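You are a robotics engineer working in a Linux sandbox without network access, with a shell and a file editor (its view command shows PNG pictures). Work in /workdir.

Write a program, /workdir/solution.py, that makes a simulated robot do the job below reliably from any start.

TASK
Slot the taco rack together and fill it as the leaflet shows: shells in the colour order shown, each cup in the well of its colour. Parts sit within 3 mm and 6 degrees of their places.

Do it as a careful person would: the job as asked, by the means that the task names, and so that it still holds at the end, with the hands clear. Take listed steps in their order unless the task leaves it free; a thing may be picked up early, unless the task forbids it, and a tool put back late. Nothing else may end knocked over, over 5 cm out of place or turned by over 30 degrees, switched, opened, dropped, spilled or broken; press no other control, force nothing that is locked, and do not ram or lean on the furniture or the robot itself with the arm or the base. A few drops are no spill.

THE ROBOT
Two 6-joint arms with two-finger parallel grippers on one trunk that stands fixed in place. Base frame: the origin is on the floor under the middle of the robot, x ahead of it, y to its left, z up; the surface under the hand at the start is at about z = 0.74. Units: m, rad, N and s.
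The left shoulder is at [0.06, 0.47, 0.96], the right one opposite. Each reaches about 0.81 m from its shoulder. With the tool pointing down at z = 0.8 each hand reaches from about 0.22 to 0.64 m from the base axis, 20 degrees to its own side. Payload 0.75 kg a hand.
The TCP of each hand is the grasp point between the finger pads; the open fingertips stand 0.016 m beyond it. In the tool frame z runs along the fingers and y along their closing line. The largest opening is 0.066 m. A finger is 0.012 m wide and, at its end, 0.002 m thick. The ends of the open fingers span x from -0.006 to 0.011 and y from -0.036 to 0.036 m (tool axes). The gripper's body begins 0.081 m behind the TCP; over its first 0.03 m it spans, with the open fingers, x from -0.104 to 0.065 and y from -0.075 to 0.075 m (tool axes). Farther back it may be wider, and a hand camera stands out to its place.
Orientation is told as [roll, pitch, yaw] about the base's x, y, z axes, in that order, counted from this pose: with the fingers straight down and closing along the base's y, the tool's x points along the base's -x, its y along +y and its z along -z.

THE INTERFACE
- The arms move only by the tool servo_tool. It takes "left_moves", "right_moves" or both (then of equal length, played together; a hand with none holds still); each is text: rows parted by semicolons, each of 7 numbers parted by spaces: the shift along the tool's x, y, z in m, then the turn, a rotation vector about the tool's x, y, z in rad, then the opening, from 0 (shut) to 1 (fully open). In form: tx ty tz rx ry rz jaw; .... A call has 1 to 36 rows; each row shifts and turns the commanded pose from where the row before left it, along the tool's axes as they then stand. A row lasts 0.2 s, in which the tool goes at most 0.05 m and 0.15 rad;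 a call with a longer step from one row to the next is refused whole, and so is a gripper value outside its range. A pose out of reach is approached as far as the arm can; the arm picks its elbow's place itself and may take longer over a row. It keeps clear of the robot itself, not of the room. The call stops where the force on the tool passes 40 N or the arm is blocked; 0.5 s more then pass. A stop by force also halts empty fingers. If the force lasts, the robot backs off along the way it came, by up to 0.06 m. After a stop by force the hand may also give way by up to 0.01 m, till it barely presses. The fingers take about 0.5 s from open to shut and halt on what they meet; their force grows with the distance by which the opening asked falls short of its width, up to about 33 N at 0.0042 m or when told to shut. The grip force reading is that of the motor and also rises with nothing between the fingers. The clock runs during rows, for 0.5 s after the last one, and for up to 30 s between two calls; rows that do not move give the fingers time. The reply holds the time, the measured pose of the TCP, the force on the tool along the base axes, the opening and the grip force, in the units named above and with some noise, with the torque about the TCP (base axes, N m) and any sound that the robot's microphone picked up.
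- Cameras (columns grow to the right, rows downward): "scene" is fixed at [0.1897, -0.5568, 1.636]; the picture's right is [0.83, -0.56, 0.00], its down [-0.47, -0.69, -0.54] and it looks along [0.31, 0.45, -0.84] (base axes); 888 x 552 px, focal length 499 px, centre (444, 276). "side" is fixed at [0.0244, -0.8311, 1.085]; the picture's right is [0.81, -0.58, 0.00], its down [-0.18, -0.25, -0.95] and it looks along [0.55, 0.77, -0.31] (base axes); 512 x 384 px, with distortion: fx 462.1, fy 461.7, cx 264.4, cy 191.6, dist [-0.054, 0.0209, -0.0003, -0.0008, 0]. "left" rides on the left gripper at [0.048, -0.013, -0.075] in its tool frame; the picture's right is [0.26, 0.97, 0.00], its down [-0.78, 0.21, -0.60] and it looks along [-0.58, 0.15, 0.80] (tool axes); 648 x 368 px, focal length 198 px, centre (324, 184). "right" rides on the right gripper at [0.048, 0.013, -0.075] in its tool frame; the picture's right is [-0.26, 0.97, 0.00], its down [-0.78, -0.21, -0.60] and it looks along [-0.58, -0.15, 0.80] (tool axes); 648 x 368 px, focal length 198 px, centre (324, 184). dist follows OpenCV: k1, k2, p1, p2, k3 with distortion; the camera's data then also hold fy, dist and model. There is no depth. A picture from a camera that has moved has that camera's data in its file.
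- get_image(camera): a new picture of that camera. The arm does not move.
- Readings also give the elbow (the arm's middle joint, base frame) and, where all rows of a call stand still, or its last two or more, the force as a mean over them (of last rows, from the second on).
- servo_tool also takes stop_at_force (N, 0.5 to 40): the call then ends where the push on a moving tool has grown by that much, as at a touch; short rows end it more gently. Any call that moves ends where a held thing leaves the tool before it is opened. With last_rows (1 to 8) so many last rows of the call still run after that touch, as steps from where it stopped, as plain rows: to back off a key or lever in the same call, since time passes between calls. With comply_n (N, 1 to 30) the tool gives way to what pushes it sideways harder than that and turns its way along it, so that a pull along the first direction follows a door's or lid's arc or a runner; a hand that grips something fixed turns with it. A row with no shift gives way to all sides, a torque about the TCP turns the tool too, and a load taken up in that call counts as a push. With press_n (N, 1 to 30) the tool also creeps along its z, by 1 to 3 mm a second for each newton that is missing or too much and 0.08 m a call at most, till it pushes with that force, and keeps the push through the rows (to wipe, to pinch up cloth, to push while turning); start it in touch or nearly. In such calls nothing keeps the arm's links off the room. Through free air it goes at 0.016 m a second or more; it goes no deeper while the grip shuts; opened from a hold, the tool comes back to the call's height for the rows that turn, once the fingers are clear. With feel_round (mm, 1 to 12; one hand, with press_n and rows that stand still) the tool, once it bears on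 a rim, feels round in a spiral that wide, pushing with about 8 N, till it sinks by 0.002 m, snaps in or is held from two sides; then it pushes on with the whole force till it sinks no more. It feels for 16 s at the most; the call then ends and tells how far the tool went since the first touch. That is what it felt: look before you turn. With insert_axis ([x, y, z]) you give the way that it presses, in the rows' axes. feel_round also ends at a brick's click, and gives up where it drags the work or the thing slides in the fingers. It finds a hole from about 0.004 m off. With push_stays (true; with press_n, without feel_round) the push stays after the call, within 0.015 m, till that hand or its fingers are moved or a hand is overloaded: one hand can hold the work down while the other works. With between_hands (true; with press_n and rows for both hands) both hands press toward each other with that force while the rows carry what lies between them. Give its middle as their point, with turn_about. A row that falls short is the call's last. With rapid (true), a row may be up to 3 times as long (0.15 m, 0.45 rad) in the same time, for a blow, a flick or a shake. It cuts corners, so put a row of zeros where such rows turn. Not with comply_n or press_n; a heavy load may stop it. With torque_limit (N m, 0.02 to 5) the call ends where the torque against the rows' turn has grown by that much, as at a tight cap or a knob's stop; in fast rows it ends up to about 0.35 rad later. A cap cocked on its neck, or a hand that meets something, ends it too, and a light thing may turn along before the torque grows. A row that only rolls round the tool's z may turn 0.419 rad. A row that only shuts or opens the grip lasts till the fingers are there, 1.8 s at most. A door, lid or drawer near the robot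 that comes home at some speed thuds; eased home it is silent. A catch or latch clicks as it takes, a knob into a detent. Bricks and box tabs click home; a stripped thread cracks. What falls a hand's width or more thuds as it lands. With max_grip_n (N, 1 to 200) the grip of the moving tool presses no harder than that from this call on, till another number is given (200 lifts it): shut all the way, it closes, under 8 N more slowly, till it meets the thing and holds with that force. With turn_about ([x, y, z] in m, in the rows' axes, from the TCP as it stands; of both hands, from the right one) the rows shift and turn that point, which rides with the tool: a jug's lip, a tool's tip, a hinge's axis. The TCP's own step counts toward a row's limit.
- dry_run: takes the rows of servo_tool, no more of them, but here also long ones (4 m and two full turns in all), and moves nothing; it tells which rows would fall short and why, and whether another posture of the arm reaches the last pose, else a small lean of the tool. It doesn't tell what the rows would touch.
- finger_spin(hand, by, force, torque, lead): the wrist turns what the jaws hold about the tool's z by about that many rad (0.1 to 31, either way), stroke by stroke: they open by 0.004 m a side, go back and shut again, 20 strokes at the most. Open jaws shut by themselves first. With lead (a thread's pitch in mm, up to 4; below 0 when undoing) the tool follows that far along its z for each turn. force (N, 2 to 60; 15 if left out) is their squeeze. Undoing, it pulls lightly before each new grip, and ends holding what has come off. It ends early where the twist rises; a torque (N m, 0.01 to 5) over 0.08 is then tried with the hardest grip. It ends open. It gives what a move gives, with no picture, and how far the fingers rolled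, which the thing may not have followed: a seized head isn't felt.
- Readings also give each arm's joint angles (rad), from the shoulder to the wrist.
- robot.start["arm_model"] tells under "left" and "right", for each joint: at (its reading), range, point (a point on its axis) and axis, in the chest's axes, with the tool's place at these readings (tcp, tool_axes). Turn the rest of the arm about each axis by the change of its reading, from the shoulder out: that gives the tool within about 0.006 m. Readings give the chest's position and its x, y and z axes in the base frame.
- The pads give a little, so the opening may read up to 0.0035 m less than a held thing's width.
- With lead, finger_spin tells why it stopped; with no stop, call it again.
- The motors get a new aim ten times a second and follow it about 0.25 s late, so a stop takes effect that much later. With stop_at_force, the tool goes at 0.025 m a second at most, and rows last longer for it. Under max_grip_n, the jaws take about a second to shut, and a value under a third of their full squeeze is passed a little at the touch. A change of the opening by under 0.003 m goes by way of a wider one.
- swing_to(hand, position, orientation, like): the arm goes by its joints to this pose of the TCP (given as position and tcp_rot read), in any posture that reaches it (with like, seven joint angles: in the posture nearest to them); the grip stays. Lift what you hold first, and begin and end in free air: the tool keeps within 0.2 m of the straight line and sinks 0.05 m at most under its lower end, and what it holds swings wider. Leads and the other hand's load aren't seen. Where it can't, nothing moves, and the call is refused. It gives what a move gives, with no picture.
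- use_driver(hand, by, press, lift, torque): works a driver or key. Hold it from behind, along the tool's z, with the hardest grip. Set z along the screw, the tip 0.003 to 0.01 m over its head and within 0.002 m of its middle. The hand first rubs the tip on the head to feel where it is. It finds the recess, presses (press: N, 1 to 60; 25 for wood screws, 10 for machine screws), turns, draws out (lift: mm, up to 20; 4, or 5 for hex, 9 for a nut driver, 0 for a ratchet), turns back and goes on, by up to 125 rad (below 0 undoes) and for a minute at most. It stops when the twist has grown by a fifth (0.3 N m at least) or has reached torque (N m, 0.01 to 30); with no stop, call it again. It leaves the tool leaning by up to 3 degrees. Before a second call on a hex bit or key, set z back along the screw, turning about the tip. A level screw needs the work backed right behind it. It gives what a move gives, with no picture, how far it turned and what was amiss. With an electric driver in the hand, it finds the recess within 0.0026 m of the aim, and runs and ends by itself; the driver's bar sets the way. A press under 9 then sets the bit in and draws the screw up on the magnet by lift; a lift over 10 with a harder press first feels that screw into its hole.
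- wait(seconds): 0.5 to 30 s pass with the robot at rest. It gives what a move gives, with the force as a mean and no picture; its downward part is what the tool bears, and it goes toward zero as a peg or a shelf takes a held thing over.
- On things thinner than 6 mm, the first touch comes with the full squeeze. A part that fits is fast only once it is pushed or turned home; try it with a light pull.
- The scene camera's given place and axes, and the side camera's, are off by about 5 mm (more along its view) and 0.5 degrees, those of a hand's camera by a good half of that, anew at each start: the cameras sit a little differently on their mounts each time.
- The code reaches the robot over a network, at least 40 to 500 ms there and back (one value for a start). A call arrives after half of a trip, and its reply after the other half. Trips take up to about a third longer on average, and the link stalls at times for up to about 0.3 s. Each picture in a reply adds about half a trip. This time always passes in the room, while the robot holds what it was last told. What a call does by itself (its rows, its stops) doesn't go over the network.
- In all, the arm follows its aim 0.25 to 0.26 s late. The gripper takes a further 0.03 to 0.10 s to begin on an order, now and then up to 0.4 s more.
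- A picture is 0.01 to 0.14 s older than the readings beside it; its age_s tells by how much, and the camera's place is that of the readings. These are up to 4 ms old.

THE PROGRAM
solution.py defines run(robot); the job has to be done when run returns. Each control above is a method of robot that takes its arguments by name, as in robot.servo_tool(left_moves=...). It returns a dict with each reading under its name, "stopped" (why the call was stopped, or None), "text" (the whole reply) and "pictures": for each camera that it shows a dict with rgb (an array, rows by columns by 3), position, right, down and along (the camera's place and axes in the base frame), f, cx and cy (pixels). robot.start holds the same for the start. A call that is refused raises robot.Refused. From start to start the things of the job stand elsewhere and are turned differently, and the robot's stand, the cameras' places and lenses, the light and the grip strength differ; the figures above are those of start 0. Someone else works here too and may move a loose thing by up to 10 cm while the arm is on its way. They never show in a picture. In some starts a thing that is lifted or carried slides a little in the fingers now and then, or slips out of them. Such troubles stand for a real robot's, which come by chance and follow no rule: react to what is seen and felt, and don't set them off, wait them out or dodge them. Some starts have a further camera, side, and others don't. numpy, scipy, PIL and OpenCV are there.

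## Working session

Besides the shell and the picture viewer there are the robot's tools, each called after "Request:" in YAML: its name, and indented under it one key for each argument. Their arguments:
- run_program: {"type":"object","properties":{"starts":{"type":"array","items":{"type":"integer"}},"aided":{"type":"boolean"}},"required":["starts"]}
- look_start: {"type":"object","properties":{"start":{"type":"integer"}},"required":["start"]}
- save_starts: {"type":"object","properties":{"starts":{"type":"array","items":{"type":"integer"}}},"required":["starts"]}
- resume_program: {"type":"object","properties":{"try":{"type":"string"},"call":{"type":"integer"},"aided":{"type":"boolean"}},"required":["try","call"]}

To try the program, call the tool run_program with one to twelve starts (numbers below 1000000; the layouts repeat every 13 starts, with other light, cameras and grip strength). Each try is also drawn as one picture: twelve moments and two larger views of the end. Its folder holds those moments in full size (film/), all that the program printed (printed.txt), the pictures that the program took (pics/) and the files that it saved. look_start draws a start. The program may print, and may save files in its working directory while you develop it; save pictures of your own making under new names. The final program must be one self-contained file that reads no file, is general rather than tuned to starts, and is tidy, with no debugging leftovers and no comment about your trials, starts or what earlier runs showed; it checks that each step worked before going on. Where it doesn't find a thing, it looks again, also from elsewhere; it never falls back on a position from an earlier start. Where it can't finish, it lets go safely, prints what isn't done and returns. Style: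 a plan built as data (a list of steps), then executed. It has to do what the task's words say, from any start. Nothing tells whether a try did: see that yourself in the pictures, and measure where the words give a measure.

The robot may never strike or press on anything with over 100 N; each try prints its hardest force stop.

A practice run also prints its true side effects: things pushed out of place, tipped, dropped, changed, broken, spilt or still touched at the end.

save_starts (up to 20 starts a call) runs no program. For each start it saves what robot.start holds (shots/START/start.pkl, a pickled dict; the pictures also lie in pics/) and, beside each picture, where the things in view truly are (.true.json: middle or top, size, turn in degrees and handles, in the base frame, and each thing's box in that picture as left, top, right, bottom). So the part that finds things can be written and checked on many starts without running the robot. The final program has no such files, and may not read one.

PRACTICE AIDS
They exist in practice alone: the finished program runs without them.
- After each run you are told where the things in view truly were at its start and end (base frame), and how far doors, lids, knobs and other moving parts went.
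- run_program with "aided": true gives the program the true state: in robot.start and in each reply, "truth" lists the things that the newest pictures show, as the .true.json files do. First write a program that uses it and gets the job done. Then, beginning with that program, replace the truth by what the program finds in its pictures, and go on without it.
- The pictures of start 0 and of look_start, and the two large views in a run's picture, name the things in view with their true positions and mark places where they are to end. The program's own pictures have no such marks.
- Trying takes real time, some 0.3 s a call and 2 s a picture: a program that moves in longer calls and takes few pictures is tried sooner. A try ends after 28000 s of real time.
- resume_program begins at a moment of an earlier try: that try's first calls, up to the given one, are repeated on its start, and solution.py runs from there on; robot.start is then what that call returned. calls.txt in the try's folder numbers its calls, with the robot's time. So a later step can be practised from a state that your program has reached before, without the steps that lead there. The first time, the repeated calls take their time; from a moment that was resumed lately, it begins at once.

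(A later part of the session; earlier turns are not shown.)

```bash
cd /workdir && cat dev/src/g_plan.py dev/src/h_bench.py
```

```text
# ---------------------------------------------------------------- planning

PALM_FLOOR = (Shape(prism(oblong(2, 3), TABLE, TABLE + 0.03)), SAME)
PARKING_COST = 5.0
REGRIP_COST = 3.0
HAUL_STEPS = 14
SIGHT_ANGLE = 12 * DEG

Choice = namedtuple('Choice', 'cost side grip tool')
Haul = namedtuple('Haul', 'cost way side pinch steps in_the_way')


def crowding(room, least, ample):
    return np.where(room < least, np.inf, 4 * excess(ample, room, ample - least))


def nearness(tools, jaws, bodies):
    """The cost of how near the hand comes to the bodies at tool poses."""
    return (crowding(clearance(carry(tools, finger_points(jaws)), bodies), 0, 6 * MM)
            + crowding(clearance(carry(tools, PALM_POINTS), [*bodies, PALM_FLOOR]), 6 * MM, 22 * MM))


def awkwardness(side, tools, jaws=OPEN, bodies=()):
    """The cost of working at tool poses: the arm's strain there and just above, and the hand's nearness to the bodies."""
    costs = strain(side, tools)
    able = np.isfinite(costs)
    costs[able] += strain(side, raised(tools[able], 0.05)) / 3
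    if bodies:
        costs[able] += nearness(tools[able], jaws, bodies)
    return costs


def taking(side, kind, poses, bodies=()):
    """The cost of taking a thing at poses, for each twin and grip."""
    tools = poses[..., None, None, :, :] @ (kind.twins[:, None] @ kind.grips.tool)
    return awkwardness(side, tools, kind.jaws, bodies) + kind.grips.cost


def leaving(side, kind, poses, bodies=(), neighbours=()):
    """The least cost of leaving a thing at poses, for each grip; neighbours are bodies in the thing's own frame."""
    helds, index = np.unique(kind.grips.held, axis=0, return_inverse=True)
    grips = kind.twins[:, None] @ helds
    costs = awkwardness(side, poses[..., None, None, :, :] @ grips, kind.release, bodies)
    if neighbours:
        costs += nearness(STANDING @ grips, kind.release, [(shape, STANDING @ place) for shape, place in neighbours])
    return costs.min(-2)[..., index.ravel()]


def best_carry(kind, start, end, bodies):
    """The arm and the grip that best take a thing from one pose to another."""
    choices = []
    for side in SHOULDERS:
        costs = taking(side, kind, start, bodies) + leaving(side, kind, end, bodies)
        twin, grip = np.unravel_index(costs.argmin(), costs.shape)
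        choices.append(Choice(costs.min(), side, grip, kind.twins[twin] @ kind.grips.tool[grip]))
    return min(choices, key=lambda choice: choice.cost)


def best_stopover(kind, start, end, spots, bodies, reserved):
    """(cost, spot) of the best place on the table to put a thing down on its way; it may change hands there."""
    poses = flat(*spots.T[..., None], TABLE, np.arange(0, 2 * np.pi / len(kind.twins), 15 * DEG)).reshape(-1, 4, 4)
    poses = poses[clearance(carry(poses, kind.points), [*bodies[len(FURNITURE):], *reserved]) > 0.035]
    first, second = np.full((2, len(poses)), np.inf)
    for side in SHOULDERS:
        first = np.minimum(first, (taking(side, kind, start, bodies).min(0) + leaving(side, kind, poses)).min(-1))
        second = np.minimum(second, (taking(side, kind, poses).min(-2) + leaving(side, kind, end, bodies)).min(-1))
    ways = 5 * np.linalg.norm(poses[:, :3, 3] - start[:3, 3], axis=1)
    best = np.inf, None
    for index in np.argsort(first + second + ways)[:60]:
        if first[index] + second[index] + ways[index] >= best[0]:
            break
        cost = (best_carry(kind, start, poses[index], bodies).cost + ways[index]
                + max(second[index], min(taking(side, kind, poses[index], bodies).min() for side in SHOULDERS)))
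        best = min(best, (cost, poses[index]), key=lambda option: option[0])
    return best


def building_effort(stations, seats, things):
    """The cost of filling the seats with the board at each station; the worse of two like parts counts."""
    total = np.zeros(len(stations))
    fetch = {(thing, side): taking(side, thing.kind, thing.pose).min(0) for thing in things for side in SHOULDERS}
    for seat in seats:
        able = np.isfinite(total)
        rack = [(other.kind.shape, inverse(seat.place) @ other.place) for other in SEATS[:SEATS.index(seat)]]
        setting = {side: leaving(side, seat.kind, stations[able] @ seat.place, neighbours=rack) for side in SHOULDERS}
        costs = np.max([np.min([(fetch[thing, side] + setting[side]).min(-1) for side in SHOULDERS], 0)
                        for thing in things if thing.kind is seat.kind], 0)
        if seat.kind.stands:
            least = min(fetch[thing, side].min() for thing in things if thing.kind is seat.kind for side in SHOULDERS)
            relayed = np.min([(setting[side] + seat.kind.grips.cost).min(-1) for side in SHOULDERS], 0)
            costs = np.minimum(costs, relayed + PARKING_COST + 2 + min(least, 20))
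        total[able] += costs
    return total


def room_round_board(poses, points):
    """How far the points stay from the board's outline, for each pose of the board."""
    return (abs(carry(inverse(poses), points)[..., :2]) - np.array(BOARD_SIZE[:2]) / 2).max(-1).min(-1)


def board_ways(start, stations, rng):
    """Curved ways of the board to stations, and their costs: short ones on which it trails its wells are best."""
    handle = X * WELLS['red'][0]
    first, last = carry(start, handle), carry(stations, [handle])
    bend = (first + last) / 2 + rng.normal(0, 0.06, last.shape) * (1, 1, 0)
    t = np.linspace(0, 1, HAUL_STEPS + 1)[:, None]
    points = (1 - t) ** 2 * first + 2 * t * (1 - t) * bend + t ** 2 * last
    yaws = yaw_of(start) + wrap(yaw_of(stations) - yaw_of(start))[:, None] * t.T ** rng.uniform(1, 2, (len(stations), 1))
    ways = frame(points, about(Z, yaws)) @ frame(-handle)
    skids = (inverse(ways[:, :-1]) @ ways[:, 1:])[..., 1, 3] - 0.06 * np.diff(yaws)
    return ways, 12 * np.linalg.norm(np.diff(points, axis=1), axis=2).sum(1) + 20 * abs(skids).sum(1)


def first_pull(way, bodies):
    """(cost, side, pinch, steps) of the first pull, of the fewest easy ones that take the board along a way."""
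    options = list(itertools.product(SHOULDERS, BOARD_PINCHES))
    costs = np.array([awkwardness(side, way @ tool, jaws, bodies) + cost for side, (tool, jaws, cost) in options])
    rest, first = np.zeros(len(way)), None
    for start in range(len(way) - 2, -1, -1):
        pulls = np.maximum.accumulate(costs[:, start:], axis=1)[:, 1:] / 2 + REGRIP_COST + rest[start + 1:]
        rest[start], first = pulls.min(), np.unravel_index(pulls.argmin(), pulls.shape)
    return (rest[0], *options[first[0]], first[1] + 1)


def plan_haul(board, seats, parts, fixed, seed):
    """The best way to slide the board to where the arms can fill it; None if it is best left where it is."""
    rng = np.random.default_rng(seed)
    loose = [thing for thing in parts if thing.bearer is None and thing.kind.stands]
    barriers = [carry(thing.pose, thing.kind.points) for thing in fixed + parts if thing not in loose and thing.root is not board]
    barriers = [points[points[:, 2] < TABLE + 0.06] for points in barriers]
    barriers.append(at_height(grid((TABLE_FRONT, TABLE_FRONT + MM), (-0.5, 0.5), 0.01), TABLE))
    start = level(board.pose)
    spots = np.vstack([grid((0.26, 0.49), (-0.18, 0.19), 0.025), start[:2, 3] + grid((-0.03, 0.04), (-0.03, 0.04), 0.03)])
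    stations = flat(*spots.T[..., None], TABLE, yaw_of(start) + np.arange(-170, 171, 10) * DEG).reshape(-1, 4, 4)
    for points in barriers:
        stations = stations[room_round_board(stations, points) > 0.02]
    efforts = building_effort(stations, seats, parts)
    chosen = np.tile(np.argsort(efforts + 2 * abs(wrap(yaw_of(stations) - yaw_of(start))))[:250], 10)
    ways, costs = board_ways(start, stations[chosen], rng)
    costs += efforts[chosen]
    for points in barriers:
        rooms = room_round_board(ways, points)
        costs += crowding(rooms - np.minimum(rooms[:, :1] - 0.025, 0), 0.015, 0.025).max(1)
    swept = np.zeros((len(loose), len(ways)), bool)
    for row, thing in zip(swept, loose):
        rooms = room_round_board(ways, carry(thing.pose, thing.kind.points))
        row[:] = rooms.min(1) < np.minimum(rooms[:, 0] - 3 * MM, 0.02)
    costs += PARKING_COST * swept.sum(0)
    best, to_beat = None, building_effort(start[None], seats, parts)[0] - 2
    for index in np.argsort(costs)[:120]:
        if costs[index] + REGRIP_COST >= to_beat:
            break
        in_the_way = list(itertools.compress(loose, swept[:, index]))
        bodies = FURNITURE + [thing.body for thing in fixed + parts if thing not in in_the_way and thing.root is not board]
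        cost, *pull = first_pull(ways[index], bodies)
        if costs[index] + cost < to_beat:
            to_beat = costs[index] + cost
            best = Haul(to_beat, ways[index], *pull, in_the_way)
    return best


def viewpoints(arm, target, distances=(0.2, 0.24, 0.29), twists=(0,)):
    """Tool poses from which the hand's camera sees a point just over the fingertips."""
    away = target - SHOULDERS[arm.side]
    sight = about(Y, -SIGHT_ANGLE) @ Z
    return np.array([pointing(target, np.arctan2(away[1], away[0]) + swing * DEG, (90 - elevation) * DEG - SIGHT_ANGLE)
                     @ frame(rotation=about(Z, twist * DEG)) @ frame(-arm.mount[:3, 3] - distance * sight)
                     for swing, elevation, distance, twist
                     in itertools.product(range(-60, 61, 20), (22, 32, 45, 60), distances, twists)])


def doubt(view, shape, pose, slack, others):
    """How far (in mm, squared) a shape's ends might still be off once it is fitted to the view."""
    marks = visible_marks(view, [(shape, SAME)], pose, others, pitch=6.0)
    slopes = leverage(view, marks, pose)[marks.outline] @ slack if len(marks.point) else np.zeros((0, slack.shape[1]))
    scaled = slack * np.repeat([1, shape.radius], 3)[:, None] / MM
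    return np.trace(scaled @ np.linalg.inv(slopes.T @ slopes + np.eye(slack.shape[1])) @ scaled.T)


def hand_points(width):
    return np.vstack([finger_points(width), PALM_POINTS])


def clear_way(side, start, end, points, bodies, margin=0.022):
    """The lowest way between two tool poses that keeps the points, which ride with the tool, clear; or None."""
    for height in np.arange(min(start[2, 3], end[2, 3]), TABLE + 0.36, 0.02):
        ends = [within_reach(side, raised(pose, height - pose[2, 3])) if height > pose[2, 3] else pose for pose in (start, end)]
        middle = route(side, *ends)
        way = line(start, ends[0], 0.03) + middle + line(ends[1], end, 0.025)
        if (clearance(carry(np.array([ends[0]] + middle), points), bodies).min() > margin
                and np.isfinite(strain(side, np.array(way), spare=1)).all()):
            return way
    return None


# ---------------------------------------------------------------- knowing the table and moving over it

REGION = grid((0.17, 0.86), (-0.62, 0.5), 6 * MM)
PARKS = [(0.22, 0.42, 1.0), (0.24, 0.17, 1.04)]
SURE, LIKELY = 0.55, 0.38
ROUGHLY = np.array([7 * MM, 7 * MM, 0, 0, 0, 3 * DEG])
NEARLY = np.array([2 * MM, 2 * MM, 0, 0, 0, 0.8 * DEG])


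class Bench:
    """The arms and the things, with the means to look at them and to move among them."""

    def __init__(self, robot):
        self.robot = robot
        self.arms = {side: Arm(robot, side) for side in SHOULDERS}
        self.board, self.holder, self.leaflet = Thing(BOARD_KIND), Thing(HOLDER_KIND), Thing(LEAFLET_KIND)
        self.parts = [Thing(kind, frame((0, y, 6 * MM)), self.holder) for kind, y in HOLDER_STOCK]
        self.parts += [Thing(kind) for kind in LOOSE_STOCK]
        self.things = [self.board, self.holder, self.leaflet] + self.parts
        self.scene_pose = camera_pose(robot.start['pictures']['scene'])
        self.scene, self.decoys = None, []

    def other(self, arm):
        return next(other for other in self.arms.values() if other is not arm)

    def load(self, arm):
        return next((thing for thing in self.parts if thing.bearer is arm), None)

    def bodies(self, *without):
        return [thing.body for thing in self.things if thing not in without]

    def group(self, root):
        """The things that rest on a thing, with itself."""
        return [thing for thing in self.things if thing.root is root]

    def outline(self, root):
        return [(thing.kind.shape, inverse(root.pose) @ thing.pose) for thing in self.group(root) if len(thing.kind.shape.tone)]

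    # ------------------------------------------------------------ moving

    def way_to(self, arm, goal, bodies=()):
        load, points = self.load(arm), hand_points(max(arm.width, arm.jaw * OPEN))
        if load:
            points = np.vstack([points, carry(load.place, load.kind.points)])
        unsure = any(thing.lost for thing in self.things)
        floor = [(PALM_FLOOR[0], raised(SAME, 0.05))] if unsure else []
        bodies = [*FURNITURE, *floor, *self.bodies(load), *bodies]
        return clear_way(arm.side, arm.goal, goal, points, bodies), points

    def in_the_way(self, other, poses, points):
        return clearance(carry(np.array(poses), points), other.bodies).min() < 0.02

    def travel(self, arm, goal, then=()):
        """Take a hand to a pose through free air; the other arm makes room for that, and for the poses after it."""
        way, points = self.way_to(arm, goal)
        if way is None:
            raise Trouble(f'the {arm.side} arm has no clear way')
        other = self.other(arm)
        if self.in_the_way(other, [*way[len(way) // 2:], *then], points) and not self.load(other):
            self.park(other)
        arm.follow(way)

    def park(self, arm, spot=PARKS[0]):
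        goal = pointing(np.multiply(spot, (1, arm.sign, 1)), 0)
        if norm(gap(arm.goal, goal)) > 0.01:
            arm.follow(self.way_to(arm, goal)[0] or route(arm.side, arm.goal, goal))
        if not arm.on_track:
            arm.regain_track()

    def clear_viewpoints(self, arm, tools, bodies=()):
        """(cost, tool) of those viewpoints that the arm can take with room to spare, the easiest first."""
        bodies = [*FURNITURE, *self.bodies(), *bodies]
        costs = strain(arm.side, tools) + 4 * np.linalg.norm(tools[:, :3, 3] - arm.goal[:3, 3], axis=1)
        able = np.isfinite(costs)
        costs[able] += crowding(clearance(carry(tools[able], hand_points(OPEN)), bodies), 0.025, 0.045)
        return [(costs[index], tools[index]) for index in np.argsort(costs) if np.isfinite(costs[index])]

    def watch(self, arm, thing, pose, bodies=()):
        """Put a hand where its camera best sees a thing at a pose, and the board; tells whether there is such a place."""
        others = [*self.bodies(thing, self.board), *self.other(arm).bodies]
        slack = freedom(pose, pose, [2 * MM, 1 * MM, 2 * MM, 1 * DEG, 2 * DEG, 0.5 * DEG])
        tools = np.array([*viewpoints(arm, carry(pose, thing.kind.middle)), arm.goal])
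        options = []
        for cost, tool in self.clear_viewpoints(arm, tools, [*bodies, *self.other(arm).bodies])[:50]:
            view = arm.view_from(tool)
            doubts = (doubt(view, thing.kind.shape, pose, slack, others)
                      + doubt(view, BOARD, self.board.pose, arm.wobble(self.board.pose, 2), [*others, (thing.kind.shape, pose)]))
            options.append((cost + 6 * doubts, tool))
        for _, tool in sorted(options, key=lambda option: option[0])[:8]:
            arm.set_jaws(OPEN, wait=False)
            way, points = self.way_to(arm, tool)
            if way and not self.in_the_way(self.other(arm), way, points):
                arm.follow(way)
                return True
        return False

    # ------------------------------------------------------------ finding things

    def overview(self, data=None):
        data = data or self.robot.get_image(camera='scene')['pictures']['scene']
        arms = [body for arm in self.arms.values() for body in arm.bodies]
        self.scene = Picture(data, self.scene_pose, Picture(data, self.scene_pose, blockers=arms).table_gain(), arms)
        return self.scene

    def candidates(self, picture, thing, region=REGION):
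        """(merit, pose) of the places where a picture may show a thing that stands on the table."""
        kind = thing.kind
        others = [other.body for other in self.things if not other.root.lost and other.root is not thing]
        yaws = (-0.5, 0.5) if thing is self.leaflet else (0, 2 * np.pi / len(kind.twins))
        found = spot(picture, self.outline(thing), [(STANDING, yaws)], kind.key, region, others, 5 if kind.stands else 3)
        if kind.stands:
            ring = at_height(circle(0.038), 0.03)
            found = [(merit * (1 - lookup(picture.tone('wood'), picture.project(carry(pose, ring))).mean()), pose)
                     for merit, pose in found]
        return [(merit, level(pose)) for merit, pose in found]

    def vacant(self, thing, pose):
        """Whether a thing could stand at a pose: no other is known there, and it was not looked for there in vain."""
        middle = carry(pose, [thing.kind.middle[:2].tolist() + [0.01]])
        known = [other.body for other in self.things if not other.root.lost and other.root is not thing]
        return (clearance(middle, known) > 5 * MM
                and not any(kind is thing.kind and norm(place[:2, 3] - pose[:2, 3]) < 0.03 for kind, place in self.decoys))

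    def outlooks(self):
        """Pictures of the table, from ever more places."""
        for park in PARKS:
            for arm in self.arms.values():
                self.park(arm, park)
            yield self.overview()
        for arm in self.arms.values():
            self.park(arm)
        for arm, (x, y, heading) in itertools.product(self.arms.values(), ((0.42, 0.36, 0), (0.33, 0.14, -0.6))):
            if not self.load(arm):
                arm.set_jaws(OPEN, wait=False)
                self.travel(arm, pointing((x, y * arm.sign, 0.98), heading * arm.sign, 40 * DEG))
                yield arm.look()

    def survey(self):
        """Find all the things whose places are not known."""
        seen = {thing.kind: [] for thing in self.things if thing.lost}
        if not seen:
            return
        for count, picture in enumerate(self.outlooks()):
            for kind, found in seen.items():
                missing = [thing for thing in self.things if thing.lost and thing.kind is kind]
                if missing:
                    found += self.candidates(picture, missing[0])
                for thing in missing:
                    merit, pose = max((place for place in found if self.vacant(thing, place[1])),
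                                      key=lambda place: place[0], default=(0, None))
                    if merit > (LIKELY if count else SURE):
                        thing.place, thing.lost = pose, False
            if not any(thing.lost for thing in self.things):
                return
        raise Trouble('not found: ' + ', '.join(thing.kind.name for thing in self.things if thing.lost))

    def fit_near(self, arm, picture, thing, guess, sizes, wobble=1.0):
        """(merit, fit) of a standing thing, with all that rests on it, near a guess in a hand's picture."""
        parts, others = self.outline(thing), self.bodies(*self.group(thing)) + self.other(arm).bodies
        slack = np.c_[freedom(guess, guess, sizes), arm.wobble(guess, wobble)]
        fit = locate(picture, parts, guess, slack, others)
        return np.sqrt(fit.support * likeness(picture, parts, fit.pose, others)), fit

    def sight(self, arm, picture, thing, sizes, wobble=1.0):
        """Place a standing thing by a hand's picture, which is searched if the thing isn't where it was."""
        last = level(thing.pose)
        merit, fit = self.fit_near(arm, picture, thing, last, sizes, wobble)
        if merit < SURE:
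            nearby = REGION[np.linalg.norm(REGION - carry(last, thing.kind.key[1])[:2], axis=1) < 0.15]
            guesses = [pose for _, pose in self.candidates(picture, thing, nearby) if self.vacant(thing, pose)]
            fits = [self.fit_near(arm, picture, thing, guess, ROUGHLY, wobble) for guess in guesses]
            merit, fit = max([(merit, fit), *fits], key=lambda option: option[0])
        if merit < LIKELY:
            thing.lost = True
            raise Trouble(f'the {thing.kind.name} is not where it was')
        thing.place = fit.pose
        return gap(last, fit.pose)

    # ------------------------------------------------------------ measuring

    def anchor(self, arm, picture):
        """Place the board by a hand's picture, where that shows enough of it."""
        board, others = level(self.board.pose), self.bodies(self.board) + self.other(arm).bodies
        fit = locate(picture, [(BOARD, SAME)], board, np.c_[freedom(board, board, NEARLY), arm.wobble(board, 1.5)], others)
        if fit.support > 0.55 and fit.count > 25:
            self.board.place = fit.pose
            return True
        return False

    def pictures_of_rack(self, arms):
        """A picture from each hand, placed so that all agree on the board as the last one sees it."""
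        pictures = []
        for arm in arms:
            picture = arm.look()
            if not self.anchor(arm, picture) and arm is not arms[-1]:
                if norm(self.sight(arm, picture, self.board, ROUGHLY)[:2]) > 0.01:
                    raise Trouble('the board has been moved')
            picture.blockers += self.other(arm).bodies
            pictures.append((picture, inverse(self.board.pose) @ picture.pose))
        for picture, place in pictures:
            picture.pose = self.board.pose @ place
        return [picture for picture, _ in pictures]

    def measure(self, thing, pictures, slack):
        """Place a part by pictures, the most telling first; returns how well it fits that one."""
        parts, others, best = [(thing.kind.shape, SAME)], self.bodies(thing), (-1, None)
        for widening in (1, 3):
            fit = locate(pictures[0], parts, thing.pose, slack * widening, others)
            best = max(best, (fit.support if fit.count > 15 else 0, fit), key=lambda option: option[0])
            if best[0] > 0.65:
                break
        support, fit = best
        if support > LIKELY:
            for picture in pictures[1:]:
                fit = refine(picture, parts, fit.pose, np.linalg.cholesky(fit.spread), others=others, reaches=(3, 2, 2, 1.5))
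            thing.put(fit.pose, thing.bearer)
        return support

    # ------------------------------------------------------------ calibration

    def calibration_views(self, arm):
        """Five poses that show the board, as unlike in their joint angles as can be had with ease."""
        tools = np.vstack([viewpoints(arm, carry(self.board.pose, (x, 0, BOARD_TOP)), (0.22, 0.28), (-30, 0, 30))
                           for x in (-0.08, 0.08)])
        tools = tools[carry(tools, hand_points(OPEN))[..., 2].min(1) > TABLE + 0.085]
        costs, tools = map(np.array, zip(*self.clear_viewpoints(arm, tools)))
        joints, chosen = joints_for(arm.side, tools) * (3, 2, 2, 1, 1.5, 0.7), [costs.argmin()]
        while len(chosen) < 5:
            chosen.append((np.linalg.norm(joints[:, None] - joints[chosen], axis=2).min(1) - 0.15 * costs).argmax())
        return tools[chosen[:1] + sorted(chosen[1:], key=lambda index: joints[index, 5])]

    def calibrate_camera(self, arm):
        self.travel(arm, pointing((0.26, 0.33 * arm.sign, 0.90), -0.9 * arm.sign))
        pictures, widths = [], []
        for width in (OPEN / 2, OPEN):
            arm.set_jaws(width)
            pictures.append(arm.look())
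            widths.append(arm.width)
        arm.mount = find_mount(arm.side, pictures, widths)[0]

    def calibrate(self):
        """Find how the cameras sit and how far the joints' readings are off, from pictures of the board."""
        seen_from_afar, sightings = self.board.pose, []
        for arm in self.arms.values():
            self.calibrate_camera(arm)
            for count, tool in enumerate(self.calibration_views(arm)):
                self.travel(arm, tool)
                board = self.board.pose
                self.sight(arm, arm.look(), self.board, ROUGHLY, wobble=(10, 6, 4, 3, 3)[count])
                sightings.append((arm.side, arm.joints, inverse(arm.pose) @ self.board.pose))
                offsets, self.board.place, misfits = find_offsets(sightings, level(board))
                for each in self.arms.values():
                    each.offsets, each.goal = offsets[each.side], tool_at(each.side, joints_for(each.side, each.goal)
                                                                          + offsets[each.side] - each.offsets)
            self.park(arm)
        if np.sort(misfits)[-2] > 3:
            raise Trouble('the views of the board disagree')
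        board, picture = self.board.pose, self.overview()
        slack = freedom(board, self.scene_pose, [8 * MM, 8 * MM, 15 * MM] + [0.7 * DEG] * 3)
        fits = [refine(picture, [(BOARD, SAME)], board, slack, start) for start in
                (seen_from_afar, search(picture, [(BOARD, SAME)], board, slack))]
        self.scene_pose = board @ inverse(max(fits, key=lambda fit: fit.count).pose) @ self.scene_pose
        for thing in self.things:
            thing.lost = thing.bearer is None and thing is not self.board
```

```bash
cd /workdir && cat dev/src/i_job.py dev/hook.py dev/build.sh dev/lg.py
```

```text
# ---------------------------------------------------------------- the job

SPOTS = grid((0.24, 0.5), (-0.42, 0.43), 0.025)
WIGGLE = np.array([(0, 1.5), (0, -1.5), (1.5, 0), (-1.5, 0), (0, 0)]) * MM
GOOD_ENOUGH = (2.3 * MM, 4.8 * DEG)


class Job(Bench):
    def __init__(self, robot):
        super().__init__(robot)
        self.filled = {}
        self.hauls = 0

    def open_seats(self):
        return [seat for seat in SEATS if seat.name not in self.filled]

    def spare_parts(self):
        return [thing for thing in self.parts if thing not in self.filled.values()]

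    # ------------------------------------------------------------ taking and leaving

    def close_in(self, arm, thing, grip, jaws, top):
        """Bring the open fingers to a grip on a thing, looking at it from above and from just over its top."""
        root, tool = thing.root, thing.pose @ grip
        arm.set_jaws(OPEN, wait=False)
        self.travel(arm, within_reach(arm.side, raised(tool @ frame((0.02, 0, -0.04)), 0.06)), [tool])
        moved = self.sight(arm, arm.look(), root, ROUGHLY)
        if norm(moved[:2]) > 0.02 or abs(moved[5]) * (len(root.kind.twins) < 3) > 10 * DEG:
            raise Trouble(f'the {root.kind.name} has been moved')
        out = way_out(tool) * (top + 0.012 - carry(grip, TIP)[2])
        arm.set_jaws(jaws, wait=False)
        for _ in range(3):
            above = frame(out) @ thing.pose @ grip
            arm.shift(above)
            picture = arm.look()
            moved = self.sight(arm, picture, root, NEARLY)
            if norm(moved[:2]) > 0.02:
                raise Trouble(f'the {root.kind.name} has been moved')
            if thing is not root:
                self.measure(thing, [picture], freedom(thing.pose, thing.pose, [2 * MM, 0.7 * MM, 0.5 * MM, DEG, 0.3 * DEG, 0.3 * DEG]))
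            if norm(moved[:2]) < 5 * MM:
                break
        tool = thing.pose @ grip
        arm.settle(frame(out) @ tool, 1.2 * MM)
        arm.shift(tool, 0.008)
        if norm(gap(arm.pose, tool)[:3]) > 5 * MM:
            arm.shift(frame(out) @ tool)
            raise Trouble(f'the fingers met something on the way to the {thing.kind.name}')

    def holds(self, arm, thing):
        return thing.kind.widths[0] < arm.width < thing.kind.widths[1]

    def pick(self, thing, choice):
        arm, kind = self.arms[choice.side], thing.kind
        self.close_in(arm, thing, choice.tool, kind.jaws, 2 * kind.middle[2])
        arm.set_jaws(0)
        if not self.holds(arm, thing):
            raise Trouble(f'the fingers missed the {kind.name}')
        thing.place, thing.bearer = inverse(kind.grips.held[choice.grip]), arm
        arm.shift(within_reach(arm.side, raised(arm.goal, 0.04)), 0.01)
        self.measure(thing, [arm.look()], self.slack_in_hand(arm, thing))
        return arm

    def slack_in_hand(self, arm, thing):
        pads = frame(carry(arm.pose, TIP), arm.pose[:3, :3])
        return np.c_[freedom(thing.pose, pads, [2 * MM, 0.4 * MM, 2 * MM, 1.2 * DEG, 3 * DEG, 0.8 * DEG]), arm.wobble(thing.pose, 0.4)]

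    def best_twin(self, arm, thing, pose):
        """The pose, or its twin, at which the arm best leaves what it holds."""
        poses = pose @ thing.kind.twins
        costs = awkwardness(arm.side, poses @ inverse(thing.place), thing.kind.release, FURNITURE + self.bodies(thing))
        if np.isinf(costs.min()):
            costs = strain(arm.side, poses @ inverse(thing.place), spare=0.5)
        if np.isinf(costs.min()):
            raise Trouble(f'the {arm.side} arm cannot leave the {thing.kind.name} there')
        return poses[costs.argmin()]

    def let_go(self, arm, thing, bearer):
        arm.relax()
        thing.put(thing.pose, bearer)
        arm.set_jaws(thing.kind.release)
        arm.shift(within_reach(arm.side, frame(way_out(arm.goal) * 0.045) @ arm.goal), 0.008)

    def put_down(self, arm, thing, pose):
        tool = self.best_twin(arm, thing, pose) @ inverse(thing.place)
        self.travel(arm, raised(tool, 0.025), [tool])
        arm.shift(raised(tool, -3 * MM), 0.006)
        self.let_go(arm, thing, None)
        thing.place = level(thing.place)

    def stop_over(self, thing, end, reserved=()):
        """(cost, spot) of the best bare place on the table for a thing on its way to a pose."""
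        ring = np.vstack([circle(radius, count=12) for radius in (0.03, 0.06)])
        points = np.array([at_height(ring + spot, TABLE) for spot in SPOTS])
        bare = lookup(self.scene.tone('table'), self.scene.project(points)) > 0.3
        bare |= ~self.scene.shows(points.reshape(-1, 3)).reshape(bare.shape)
        bodies = FURNITURE + self.bodies(thing)
        return best_stopover(thing.kind, thing.pose, end, SPOTS[bare.mean(1) > 0.85], bodies, reserved)

    def move_aside(self, thing, spot):
        arm = self.pick(thing, best_carry(thing.kind, thing.pose, spot, FURNITURE + self.bodies(thing)))
        self.put_down(arm, thing, spot)

    # ------------------------------------------------------------ sliding the board

    def pull(self, haul):
        arm, (grip, jaws, _) = self.arms[haul.side], haul.pinch
        self.close_in(arm, self.board, grip, jaws, BOARD_TOP + 0.01)
        if norm(gap(self.board.pose, haul.way[0])[:2]) < 0.01:
            arm.set_jaws(0)
            if not 0.009 < arm.width < 0.032:
                raise Trouble('the fingers missed the board')
            if self.in_the_way(self.other(arm), haul.way @ grip, hand_points(jaws)):
                self.park(self.other(arm))
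            for leg in np.array_split(haul.way[1:haul.steps + 1], (haul.steps + 4) // 5):
                stops = [arm.goal, *(leg @ grip)]
                arm.follow([pose for a, b in zip(stops, stops[1:]) for pose in steady_line(a, b, 0.009)])
                self.board.place = level(arm.pose @ inverse(grip))
                self.sight(arm, arm.look(), self.board, NEARLY * (1, 1, 0, 0, 0, 4))
                if np.linalg.norm(carry(self.board.pose, BOARD.corners) - carry(leg[-1], BOARD.corners), axis=1).max() > 0.025:
                    break
            arm.relax()
            arm.set_jaws(jaws)
        arm.shift(within_reach(arm.side, raised(arm.goal, 0.08)))
        arm.set_jaws(OPEN)
        self.sight(arm, arm.look(), self.board, ROUGHLY)

    def bring_board(self):
        """Slide the board to where the arms can fill it, first moving aside what stands in its way."""
        for _ in range(8):
            self.hauls += 1
            haul = plan_haul(self.board, self.open_seats(), self.spare_parts(), [self.holder, self.leaflet], self.hauls)
            if haul is None:
                return
            for thing in haul.in_the_way:
                seat = next(seat for seat in SEATS if seat.kind is thing.kind)
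                spot = self.stop_over(thing, haul.way[-1] @ seat.place, [(BOARD, pose) for pose in haul.way])[1]
                if spot is None:
                    raise Trouble(f'there is no room to move the {thing.kind.name} aside')
                self.move_aside(thing, spot)
            self.pull(haul)

    # ------------------------------------------------------------ setting parts in

    def fetch(self, seat):
        """Take a part for a seat, by way of a stop on the table if that is much easier; returns the arm that has it."""
        end = self.board.pose @ seat.place
        things = [thing for thing in self.spare_parts() if thing.kind is seat.kind]
        things = [thing for thing in things if thing.bearer is self.board] or things
        options = [(best_carry(seat.kind, thing.pose, end, FURNITURE + self.bodies(thing)), thing) for thing in things]
        choice, thing = min(options, key=lambda option: option[0].cost)
        if choice.cost > 2 * PARKING_COST and seat.kind.stands:
            (cost, spot), other = min(((self.stop_over(thing, end), thing) for thing in things), key=lambda option: option[0][0])
            if cost + PARKING_COST < choice.cost:
                thing = other
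                self.move_aside(thing, spot)
                choice = best_carry(seat.kind, thing.pose, end, FURNITURE + self.bodies(thing))
        if np.isinf(choice.cost):
            self.bring_board()
            raise Trouble(f'no arm could take a {seat.kind.name} to its place')
        return self.pick(thing, choice)

    def check_load(self, arm, thing, watchers):
        """Measure where the held part is; returns its pose in the board's frame."""
        pictures = self.pictures_of_rack([*watchers, arm])
        if self.measure(thing, pictures, self.slack_in_hand(arm, thing)) < LIKELY and watchers:
            raise Trouble(f'the {thing.kind.name} does not show in the fingers')
        return inverse(self.board.pose) @ thing.pose

    def tool_for(self, thing, place):
        return self.board.pose @ place @ inverse(thing.place)

    def line_up(self, arm, thing, watchers, place):
        self.check_load(arm, thing, watchers)
        for _ in range(3):
            arm.settle(self.tool_for(thing, place), 0.7 * MM)
            seen = self.check_load(arm, thing, watchers)
            miss = carry(inverse(place) @ seen, thing.kind.sole) - thing.kind.sole
            if abs(miss[:, :2]).max() < 1.3 * MM and np.ptp(miss[:, 2]) < 3 * MM:
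                return

    def lower(self, arm, thing, watchers, place):
        """Take a part down through its stages, wiggling it where it catches; tells whether it went all the way."""
        def sunk(stage):
            return carry(inverse(place) @ self.check_load(arm, thing, watchers), thing.kind.sole)[:, 2].max() < stage.gate

        def go(offsets, pace):
            stops = [arm.goal] + [self.tool_for(thing, place @ offset) for offset in offsets]
            arm.follow([pose for a, b in zip(stops, stops[1:]) for pose in steady_line(a, b, pace)])

        for stage in thing.kind.stages:
            go(stage.way, 3 * MM)
            if not sunk(stage):
                sole = carry(inverse(self.board.pose @ place) @ thing.pose, thing.kind.sole)[:, 2].mean()
                go([frame((x, y, max(sole - 6 * MM, stage.way[-1][2, 3]))) for x, y in WIGGLE] + [stage.way[-1]], 1 * MM)
                if not sunk(stage):
                    return False
        return True

    def set_in(self, arm, thing, seat):
        """Set the held part in its seat, with the other hand's camera watching, and let it go there."""
        kind = thing.kind
        place = inverse(self.board.pose) @ self.best_twin(arm, thing, self.board.pose @ seat.place)
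        tools = [self.tool_for(thing, place @ offset) for offset in (raised(kind.hover, 0.015), SAME)]
        self.travel(arm, tools[0], tools)
        sweep = [body for tool in (tools[1], raised(tools[0], 0.03)) for body in hand_bodies(kind.release, tool)]
        watcher = self.other(arm)
        watchers = [watcher] if self.watch(watcher, thing, self.board.pose @ place @ between(SAME, kind.hover, 0.5), sweep) else []
        for _ in range(4):
            self.line_up(arm, thing, watchers, place @ kind.hover)
            if self.lower(arm, thing, watchers, place):
                distance, angle = misplacement(kind, inverse(self.board.pose) @ thing.pose, place)
                if distance < GOOD_ENOUGH[0] and angle < GOOD_ENOUGH[1]:
                    self.let_go(arm, thing, self.board)
                    return watchers
            arm.shift(raised(arm.goal, kind.hover[2, 3] + 5 * MM), 0.008)
        raise Trouble(f'the {kind.name} would not go in')

    def sits(self, thing, seat, pictures):
        sizes = [1.5 * MM, 1.5 * MM, 1.5 * MM, 2 * DEG, 1.5 * DEG, 1 * DEG]
        support = self.measure(thing, pictures, freedom(thing.pose, thing.pose @ frame(thing.kind.middle), sizes))
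        distance, angle = misplacement(thing.kind, thing.place, seat.place)
        return support > LIKELY and distance < GOOD_ENOUGH[0] and angle < GOOD_ENOUGH[1]

    def install(self, seat):
        holding = [arm for arm in self.arms.values() if self.load(arm)]
        if holding and self.load(holding[0]).kind is not seat.kind:
            raise Trouble('a hand is not free')
        arm = holding[0] if holding else self.fetch(seat)
        thing = self.load(arm)
        watchers = self.set_in(arm, thing, seat)
        if not self.sits(thing, seat, self.pictures_of_rack([*watchers, arm])):
            raise Trouble(f'the {thing.kind.name} does not sit well')
        self.filled[seat.name] = thing

    def withdraw(self):
        for arm in self.arms.values():
            self.park(arm)

    def recover(self):
        """After trouble, get the hands into free air and note what they still hold."""
        for arm in self.arms.values():
            load = self.load(arm)
            if load and not self.holds(arm, load):
                load.put(level(load.pose), None)
                load.lost, load = True, None
            if not load and arm.jaw == 0:
                arm.set_jaws(arm.width + 0.01)
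            rise = TABLE + 0.11 - carry(arm.pose, TIP)[2]
            if rise > 0:
                arm.shift(within_reach(arm.side, raised(arm.goal, rise)), 0.012)
            if not arm.on_track:
                arm.regain_track()


Step = namedtuple('Step', 'name action arguments', defaults=[()])
TRIES = 5
PLAN = [
    Step('calibrate on the board', Job.calibrate),
    Step('bring the board within reach', Job.bring_board),
    *(Step(f'set in {seat.name}', Job.install, (seat,)) for seat in SEATS),
    Step('take the hands away', Job.withdraw),
]


def carry_out(job, step):
    """Do a step, trying again after trouble; tells whether it was done."""
    for attempt in range(TRIES):
        try:
            if attempt:
                job.recover()
            job.survey()
            step.action(job, *step.arguments)
            return True
        except (Trouble, job.robot.Refused) as trouble:
            print(f'{step.name}: {trouble}')
    return False


def run(robot):
    job = Job(robot)
    for index, step in enumerate(PLAN):
        if not carry_out(job, step):
            print('Not done: ' + '; '.join(step.name for step in PLAN[index:]))
            return
    print('The taco rack is built and filled.')


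# ---------------------------------------------------------------- development harness
import pickle, time, traceback, builtins
np.set_printoptions(linewidth=220, suppress=True, precision=1)
LOG, NOTES, CALLS, STATE, VIEWS = [], [], [0], {'truth': [], 'clock': 0, 'job': None}, []
STOP_AFTER = None


def note(*a):
    NOTES.append('[%d %.0fs] ' % (CALLS[0], STATE['clock']) + ' '.join(('%.2f' % x) if isinstance(x, float) else str(x) for x in a))


def print(*a):
    note('PRINT', *a); builtins.print(*a)


class Spy:
    def __init__(s, robot):
        s.robot, s.start, s.Refused = robot, robot.start, robot.Refused
        LOG.append(('start', {}, robot.start))

    def __getattr__(s, name):
        def call(**k):
            r = getattr(s.robot, name)(**k)
            CALLS[0] += 1
            STATE['clock'] = r.get('clock', STATE['clock'])
            if name == 'get_image': STATE['truth'] = r.get('truth') or []
            if r.get('stopped'): note('STOPPED', r['stopped'])
            for l in r['text'].split('\n'):
                if 'sound' in l or 'heard' in l: note('SOUND', l)
            keep = dict(r)
            if r.get('pictures'):
                keep['pictures'] = {c: {**d, 'rgb': cv2.imencode('.png', np.asarray(d['rgb']))[1]} for c, d in r['pictures'].items()}
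            LOG.append((name, k, keep))
            return r
        return call


TRUE_NAME = {'board': 'taco board', 'holder': 'slotted holder', 'yellow shell': 'taco shell', 'purple shell': 'taco shell',
             'red cup': 'salsa cup', 'green cup': 'guacamole cup'}


def tpose(t):
    y = t['yaw'] * DEG + (np.pi / 2 if t['name'] in ('cross foot', 'taco shell', 'slotted holder') else 0)
    return flat(*t['centre'], y)


def versus(thing, pose=None):
    """estimate minus truth, in the thing's axes"""
    pose = thing.pose if pose is None else pose
    c = pose @ frame(thing.kind.middle)
    ts = [t for t in STATE['truth'] if t['name'] == TRUE_NAME.get(thing.kind.name, thing.kind.name)]
    if not ts: return 'T?'
    t = min(ts, key=lambda t: norm(c[:3, 3] - t['centre']))
    d = (c[:3, 3] - t['centre']) @ c[:3, :3]
    return 'T%s y%.0f t%s' % (np.round(d * 1e3).astype(int), wrap(yaw_of(c) - yaw_of(tpose(t)), np.pi) / DEG * (len(thing.kind.twins) < 3), t['tilt'])


def show(step):
    return '%s%s' % (step[:3] * 1e3, step[3:] / DEG)


def spy_on(owner, name, after, before=None):
    inner = getattr(owner, name) if not isinstance(owner, dict) else owner[name]
    def outer(*a, **k):
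        token = before(*a, **k) if before else None
        r = inner(*a, **k)
        after(r, token, *a, **k)
        return r
    if isinstance(owner, dict): owner[name] = outer
    else: setattr(owner, name, outer)


def snap(job, picture, thing, tag):
    pictures = picture if isinstance(picture, list) else [picture]
    for p in pictures:
        VIEWS.append(dict(call=p.call, camera=p.camera, pose=p.pose.copy(), gain=p.gain_, tag=tag, thing=job.things.index(thing),
                          blockers=[([k for k, s in NAMED.items() if s is sh][0], q) for sh, q in p.blockers],
                          things=[(t.kind.name, t.pose.copy()) for t in job.things]))


NAMED = {'f1': FINGERS[1], 'f-1': FINGERS[-1], 'palm': PALM, 'wrist': WRIST, 'link': LINK}
G_ = globals()
nothing = lambda *a, **k: None
def tagpic(r, _, arm):
    r.call, r.camera, r.gain_ = CALLS[0], arm.side, arm.gain
spy_on(Arm, 'look', tagpic)
spy_on(Job, '__init__', lambda r, _, job, robot: STATE.update(job=job))
spy_on(Bench, 'candidates', lambda r, _, job, pic, th, *a: note('  cand', th.kind.name, ' | '.join('%.2f %s %s' % (m, np.round(p[:2, 3] * 100).astype(int), versus(th, p)) for m, p in sorted(r, key=lambda o: -o[0]) if m > .2)))
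spy_on(Bench, 'fit_near', lambda r, _, job, arm, pic, th, guess, *a: note('  fit', arm.side[0], th.kind.name, 'merit', float(r[0]), 'sup', r[1].support, r[1].count, show(gap(guess, r[1].pose)), versus(th, r[1].pose)))
spy_on(Bench, 'sight', lambda r, _, job, arm, pic, th, *a, **k: snap(job, pic, th, 'sight'))
spy_on(Bench, 'anchor', lambda r, old, job, arm, pic: r or note('  anchor failed', arm.side))
def after_measure(r, old, job, th, pics, slack):
    snap(job, pics, th, 'measure')
    near = min((s for s in SEATS if s.kind is th.kind), key=lambda s: norm((job.board.pose @ s.place)[:3, 3] - th.pose[:3, 3]))
    off = min((gap(SAME, inverse(job.board.pose @ near.place @ tw) @ th.pose) for tw in th.kind.twins), key=lambda g: norm(g[3:]))
    note('  meas', th.kind.name, len(pics), 'sup', float(r), 'd', show(gap(SAME, inverse(old) @ th.place)), ('seat ' + show(off)) if norm(off[:3]) < .08 else '', versus(th), 'B', versus(job.board))
spy_on(Bench, 'measure', after_measure, lambda job, th, *a: th.place)
spy_on(Arm, 'settle', lambda r, c, arm, pose, *a: note('  settle', arm.side[0], CALLS[0] - c, show(gap(pose, arm.pose)), 'bias', show(arm.bias)), lambda *a: CALLS[0])
spy_on(Arm, 'set_jaws', lambda r, _, arm, w, **k: w == 0 and note('  shut', arm.width * 1e3, show(gap(arm.goal, arm.pose))))
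spy_on(G_, 'find_mount', lambda r, _, side, *a: note('mount', side, float(r[1]), show(gap(drawn_mount(side), r[0]))))
spy_on(G_, 'find_offsets', lambda r, _, s, b: len(s) % 5 or note('offsets', r[0]['left'] * 1e3, r[0]['right'] * 1e3, r[2]))
spy_on(G_, 'plan_haul', lambda r, _, *a: note('haul', r and (round(float(r.cost), 1), r.way[-1][:2, 3] * 100, round(yaw_of(r.way[-1]) / DEG), r.side, r.pinch[1:], int(r.steps), [t.kind.name for t in r.in_the_way])))
spy_on(Job, 'pick', nothing, lambda job, th, c: note('pick', th.kind.name, c.side, 'cost', float(c.cost), 'grip', int(c.grip), th.pose[:2, 3] * 100))
spy_on(Job, 'put_down', nothing, lambda job, arm, th, p: note('put down', th.kind.name, p[:2, 3] * 100))
spy_on(Job, 'let_go', nothing, lambda job, arm, th, p: note('let go'))
spy_on(Job, 'lower', lambda r, *a: note('lowered', r), lambda *a: note('lower'))
spy_on(Bench, 'watch', lambda r, _, job, arm, th, pose, *a: note('watch', r, 'range', norm((arm.pose @ arm.mount)[:3, 3] - pose[:3, 3]), carry(inverse(pose), (arm.pose @ arm.mount)[:3, 3]) * 100))
def before_step(job, step):
    note('STEP', step.name)
    if STOP_AFTER is not None and PLAN.index(step) > STOP_AFTER: raise SystemExit
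spy_on(G_, 'carry_out', nothing, before_step)
real_run = run


def run(robot):
    t = time.time()
    try:
        real_run(Spy(robot))
    except SystemExit:
        pass
    except Exception:
        note(traceback.format_exc())
        builtins.print(traceback.format_exc()[-500:])
    note('wall %.0f cpu %.0f' % (time.time() - t, time.process_time()))
    builtins.print(NOTES[-1])
    if not G_.get('REPLAY'):
        pickle.dump(LOG, open('log.pkl', 'wb'))
        pickle.dump(VIEWS, open('views.pkl', 'wb'))
        open('notes.txt', 'w').write('\n'.join(NOTES) + '\n')
#!/bin/bash
cd /workdir/dev
if [ "$1" = final ]; then cat src/*.py > ../solution.py; else cat src/*.py hook.py "$@" > ../solution.py; fi
python -m py_compile ../solution.py && wc -l ../solution.py; rm -rf ../__pycache__
exec(open('/workdir/dev/lib.py').read())
def log(run): return pickle.load(open(f'/workdir/runs/{run}/log.pkl','rb'))
def dec(d): return {**d,'rgb':cv2.imdecode(d['rgb'],1)} if np.ndim(d['rgb'])<3 else d
NAMED = {'f1': FINGERS[1], 'f-1': FINGERS[-1], 'palm': PALM, 'wrist': WRIST, 'link': LINK}
KINDS={k.name:k for k in globals().copy().values() if isinstance(k,Kind)}
def views(run): return pickle.load(open(f'/workdir/runs/{run}/views.pkl','rb'))
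def vp(L,v): return Picture(dec(L[v['call']][2]['pictures'][v['camera']]),v['pose'],v['gain'],[(NAMED[k],p) for k,p in v['blockers']])
def vdraw(L,v,k=1.0,crop=None):
    p=vp(L,v); B=[(KINDS[n].shape,q) for n,q in v['things']]
    im=overlay(p,[([(B[v['thing']][0],I4)],B[v['thing']][1],(0,255,0)),([(BOARD,I4)],B[0][1],(255,0,255))],k,crop,B)
    cv2.putText(im,'%d %s %s'%(v['call'],v['camera'],v['tag']),(3,14),0,.5,(0,255,255),1); return im
def raw(L,c):
    (cam,d),=L[c][2]['pictures'].items(); im=dec(d)['rgb'][...,::-1].copy(); cv2.putText(im,'%d %s'%(c,cam),(3,14),0,.5,(0,255,255),1); return im
```

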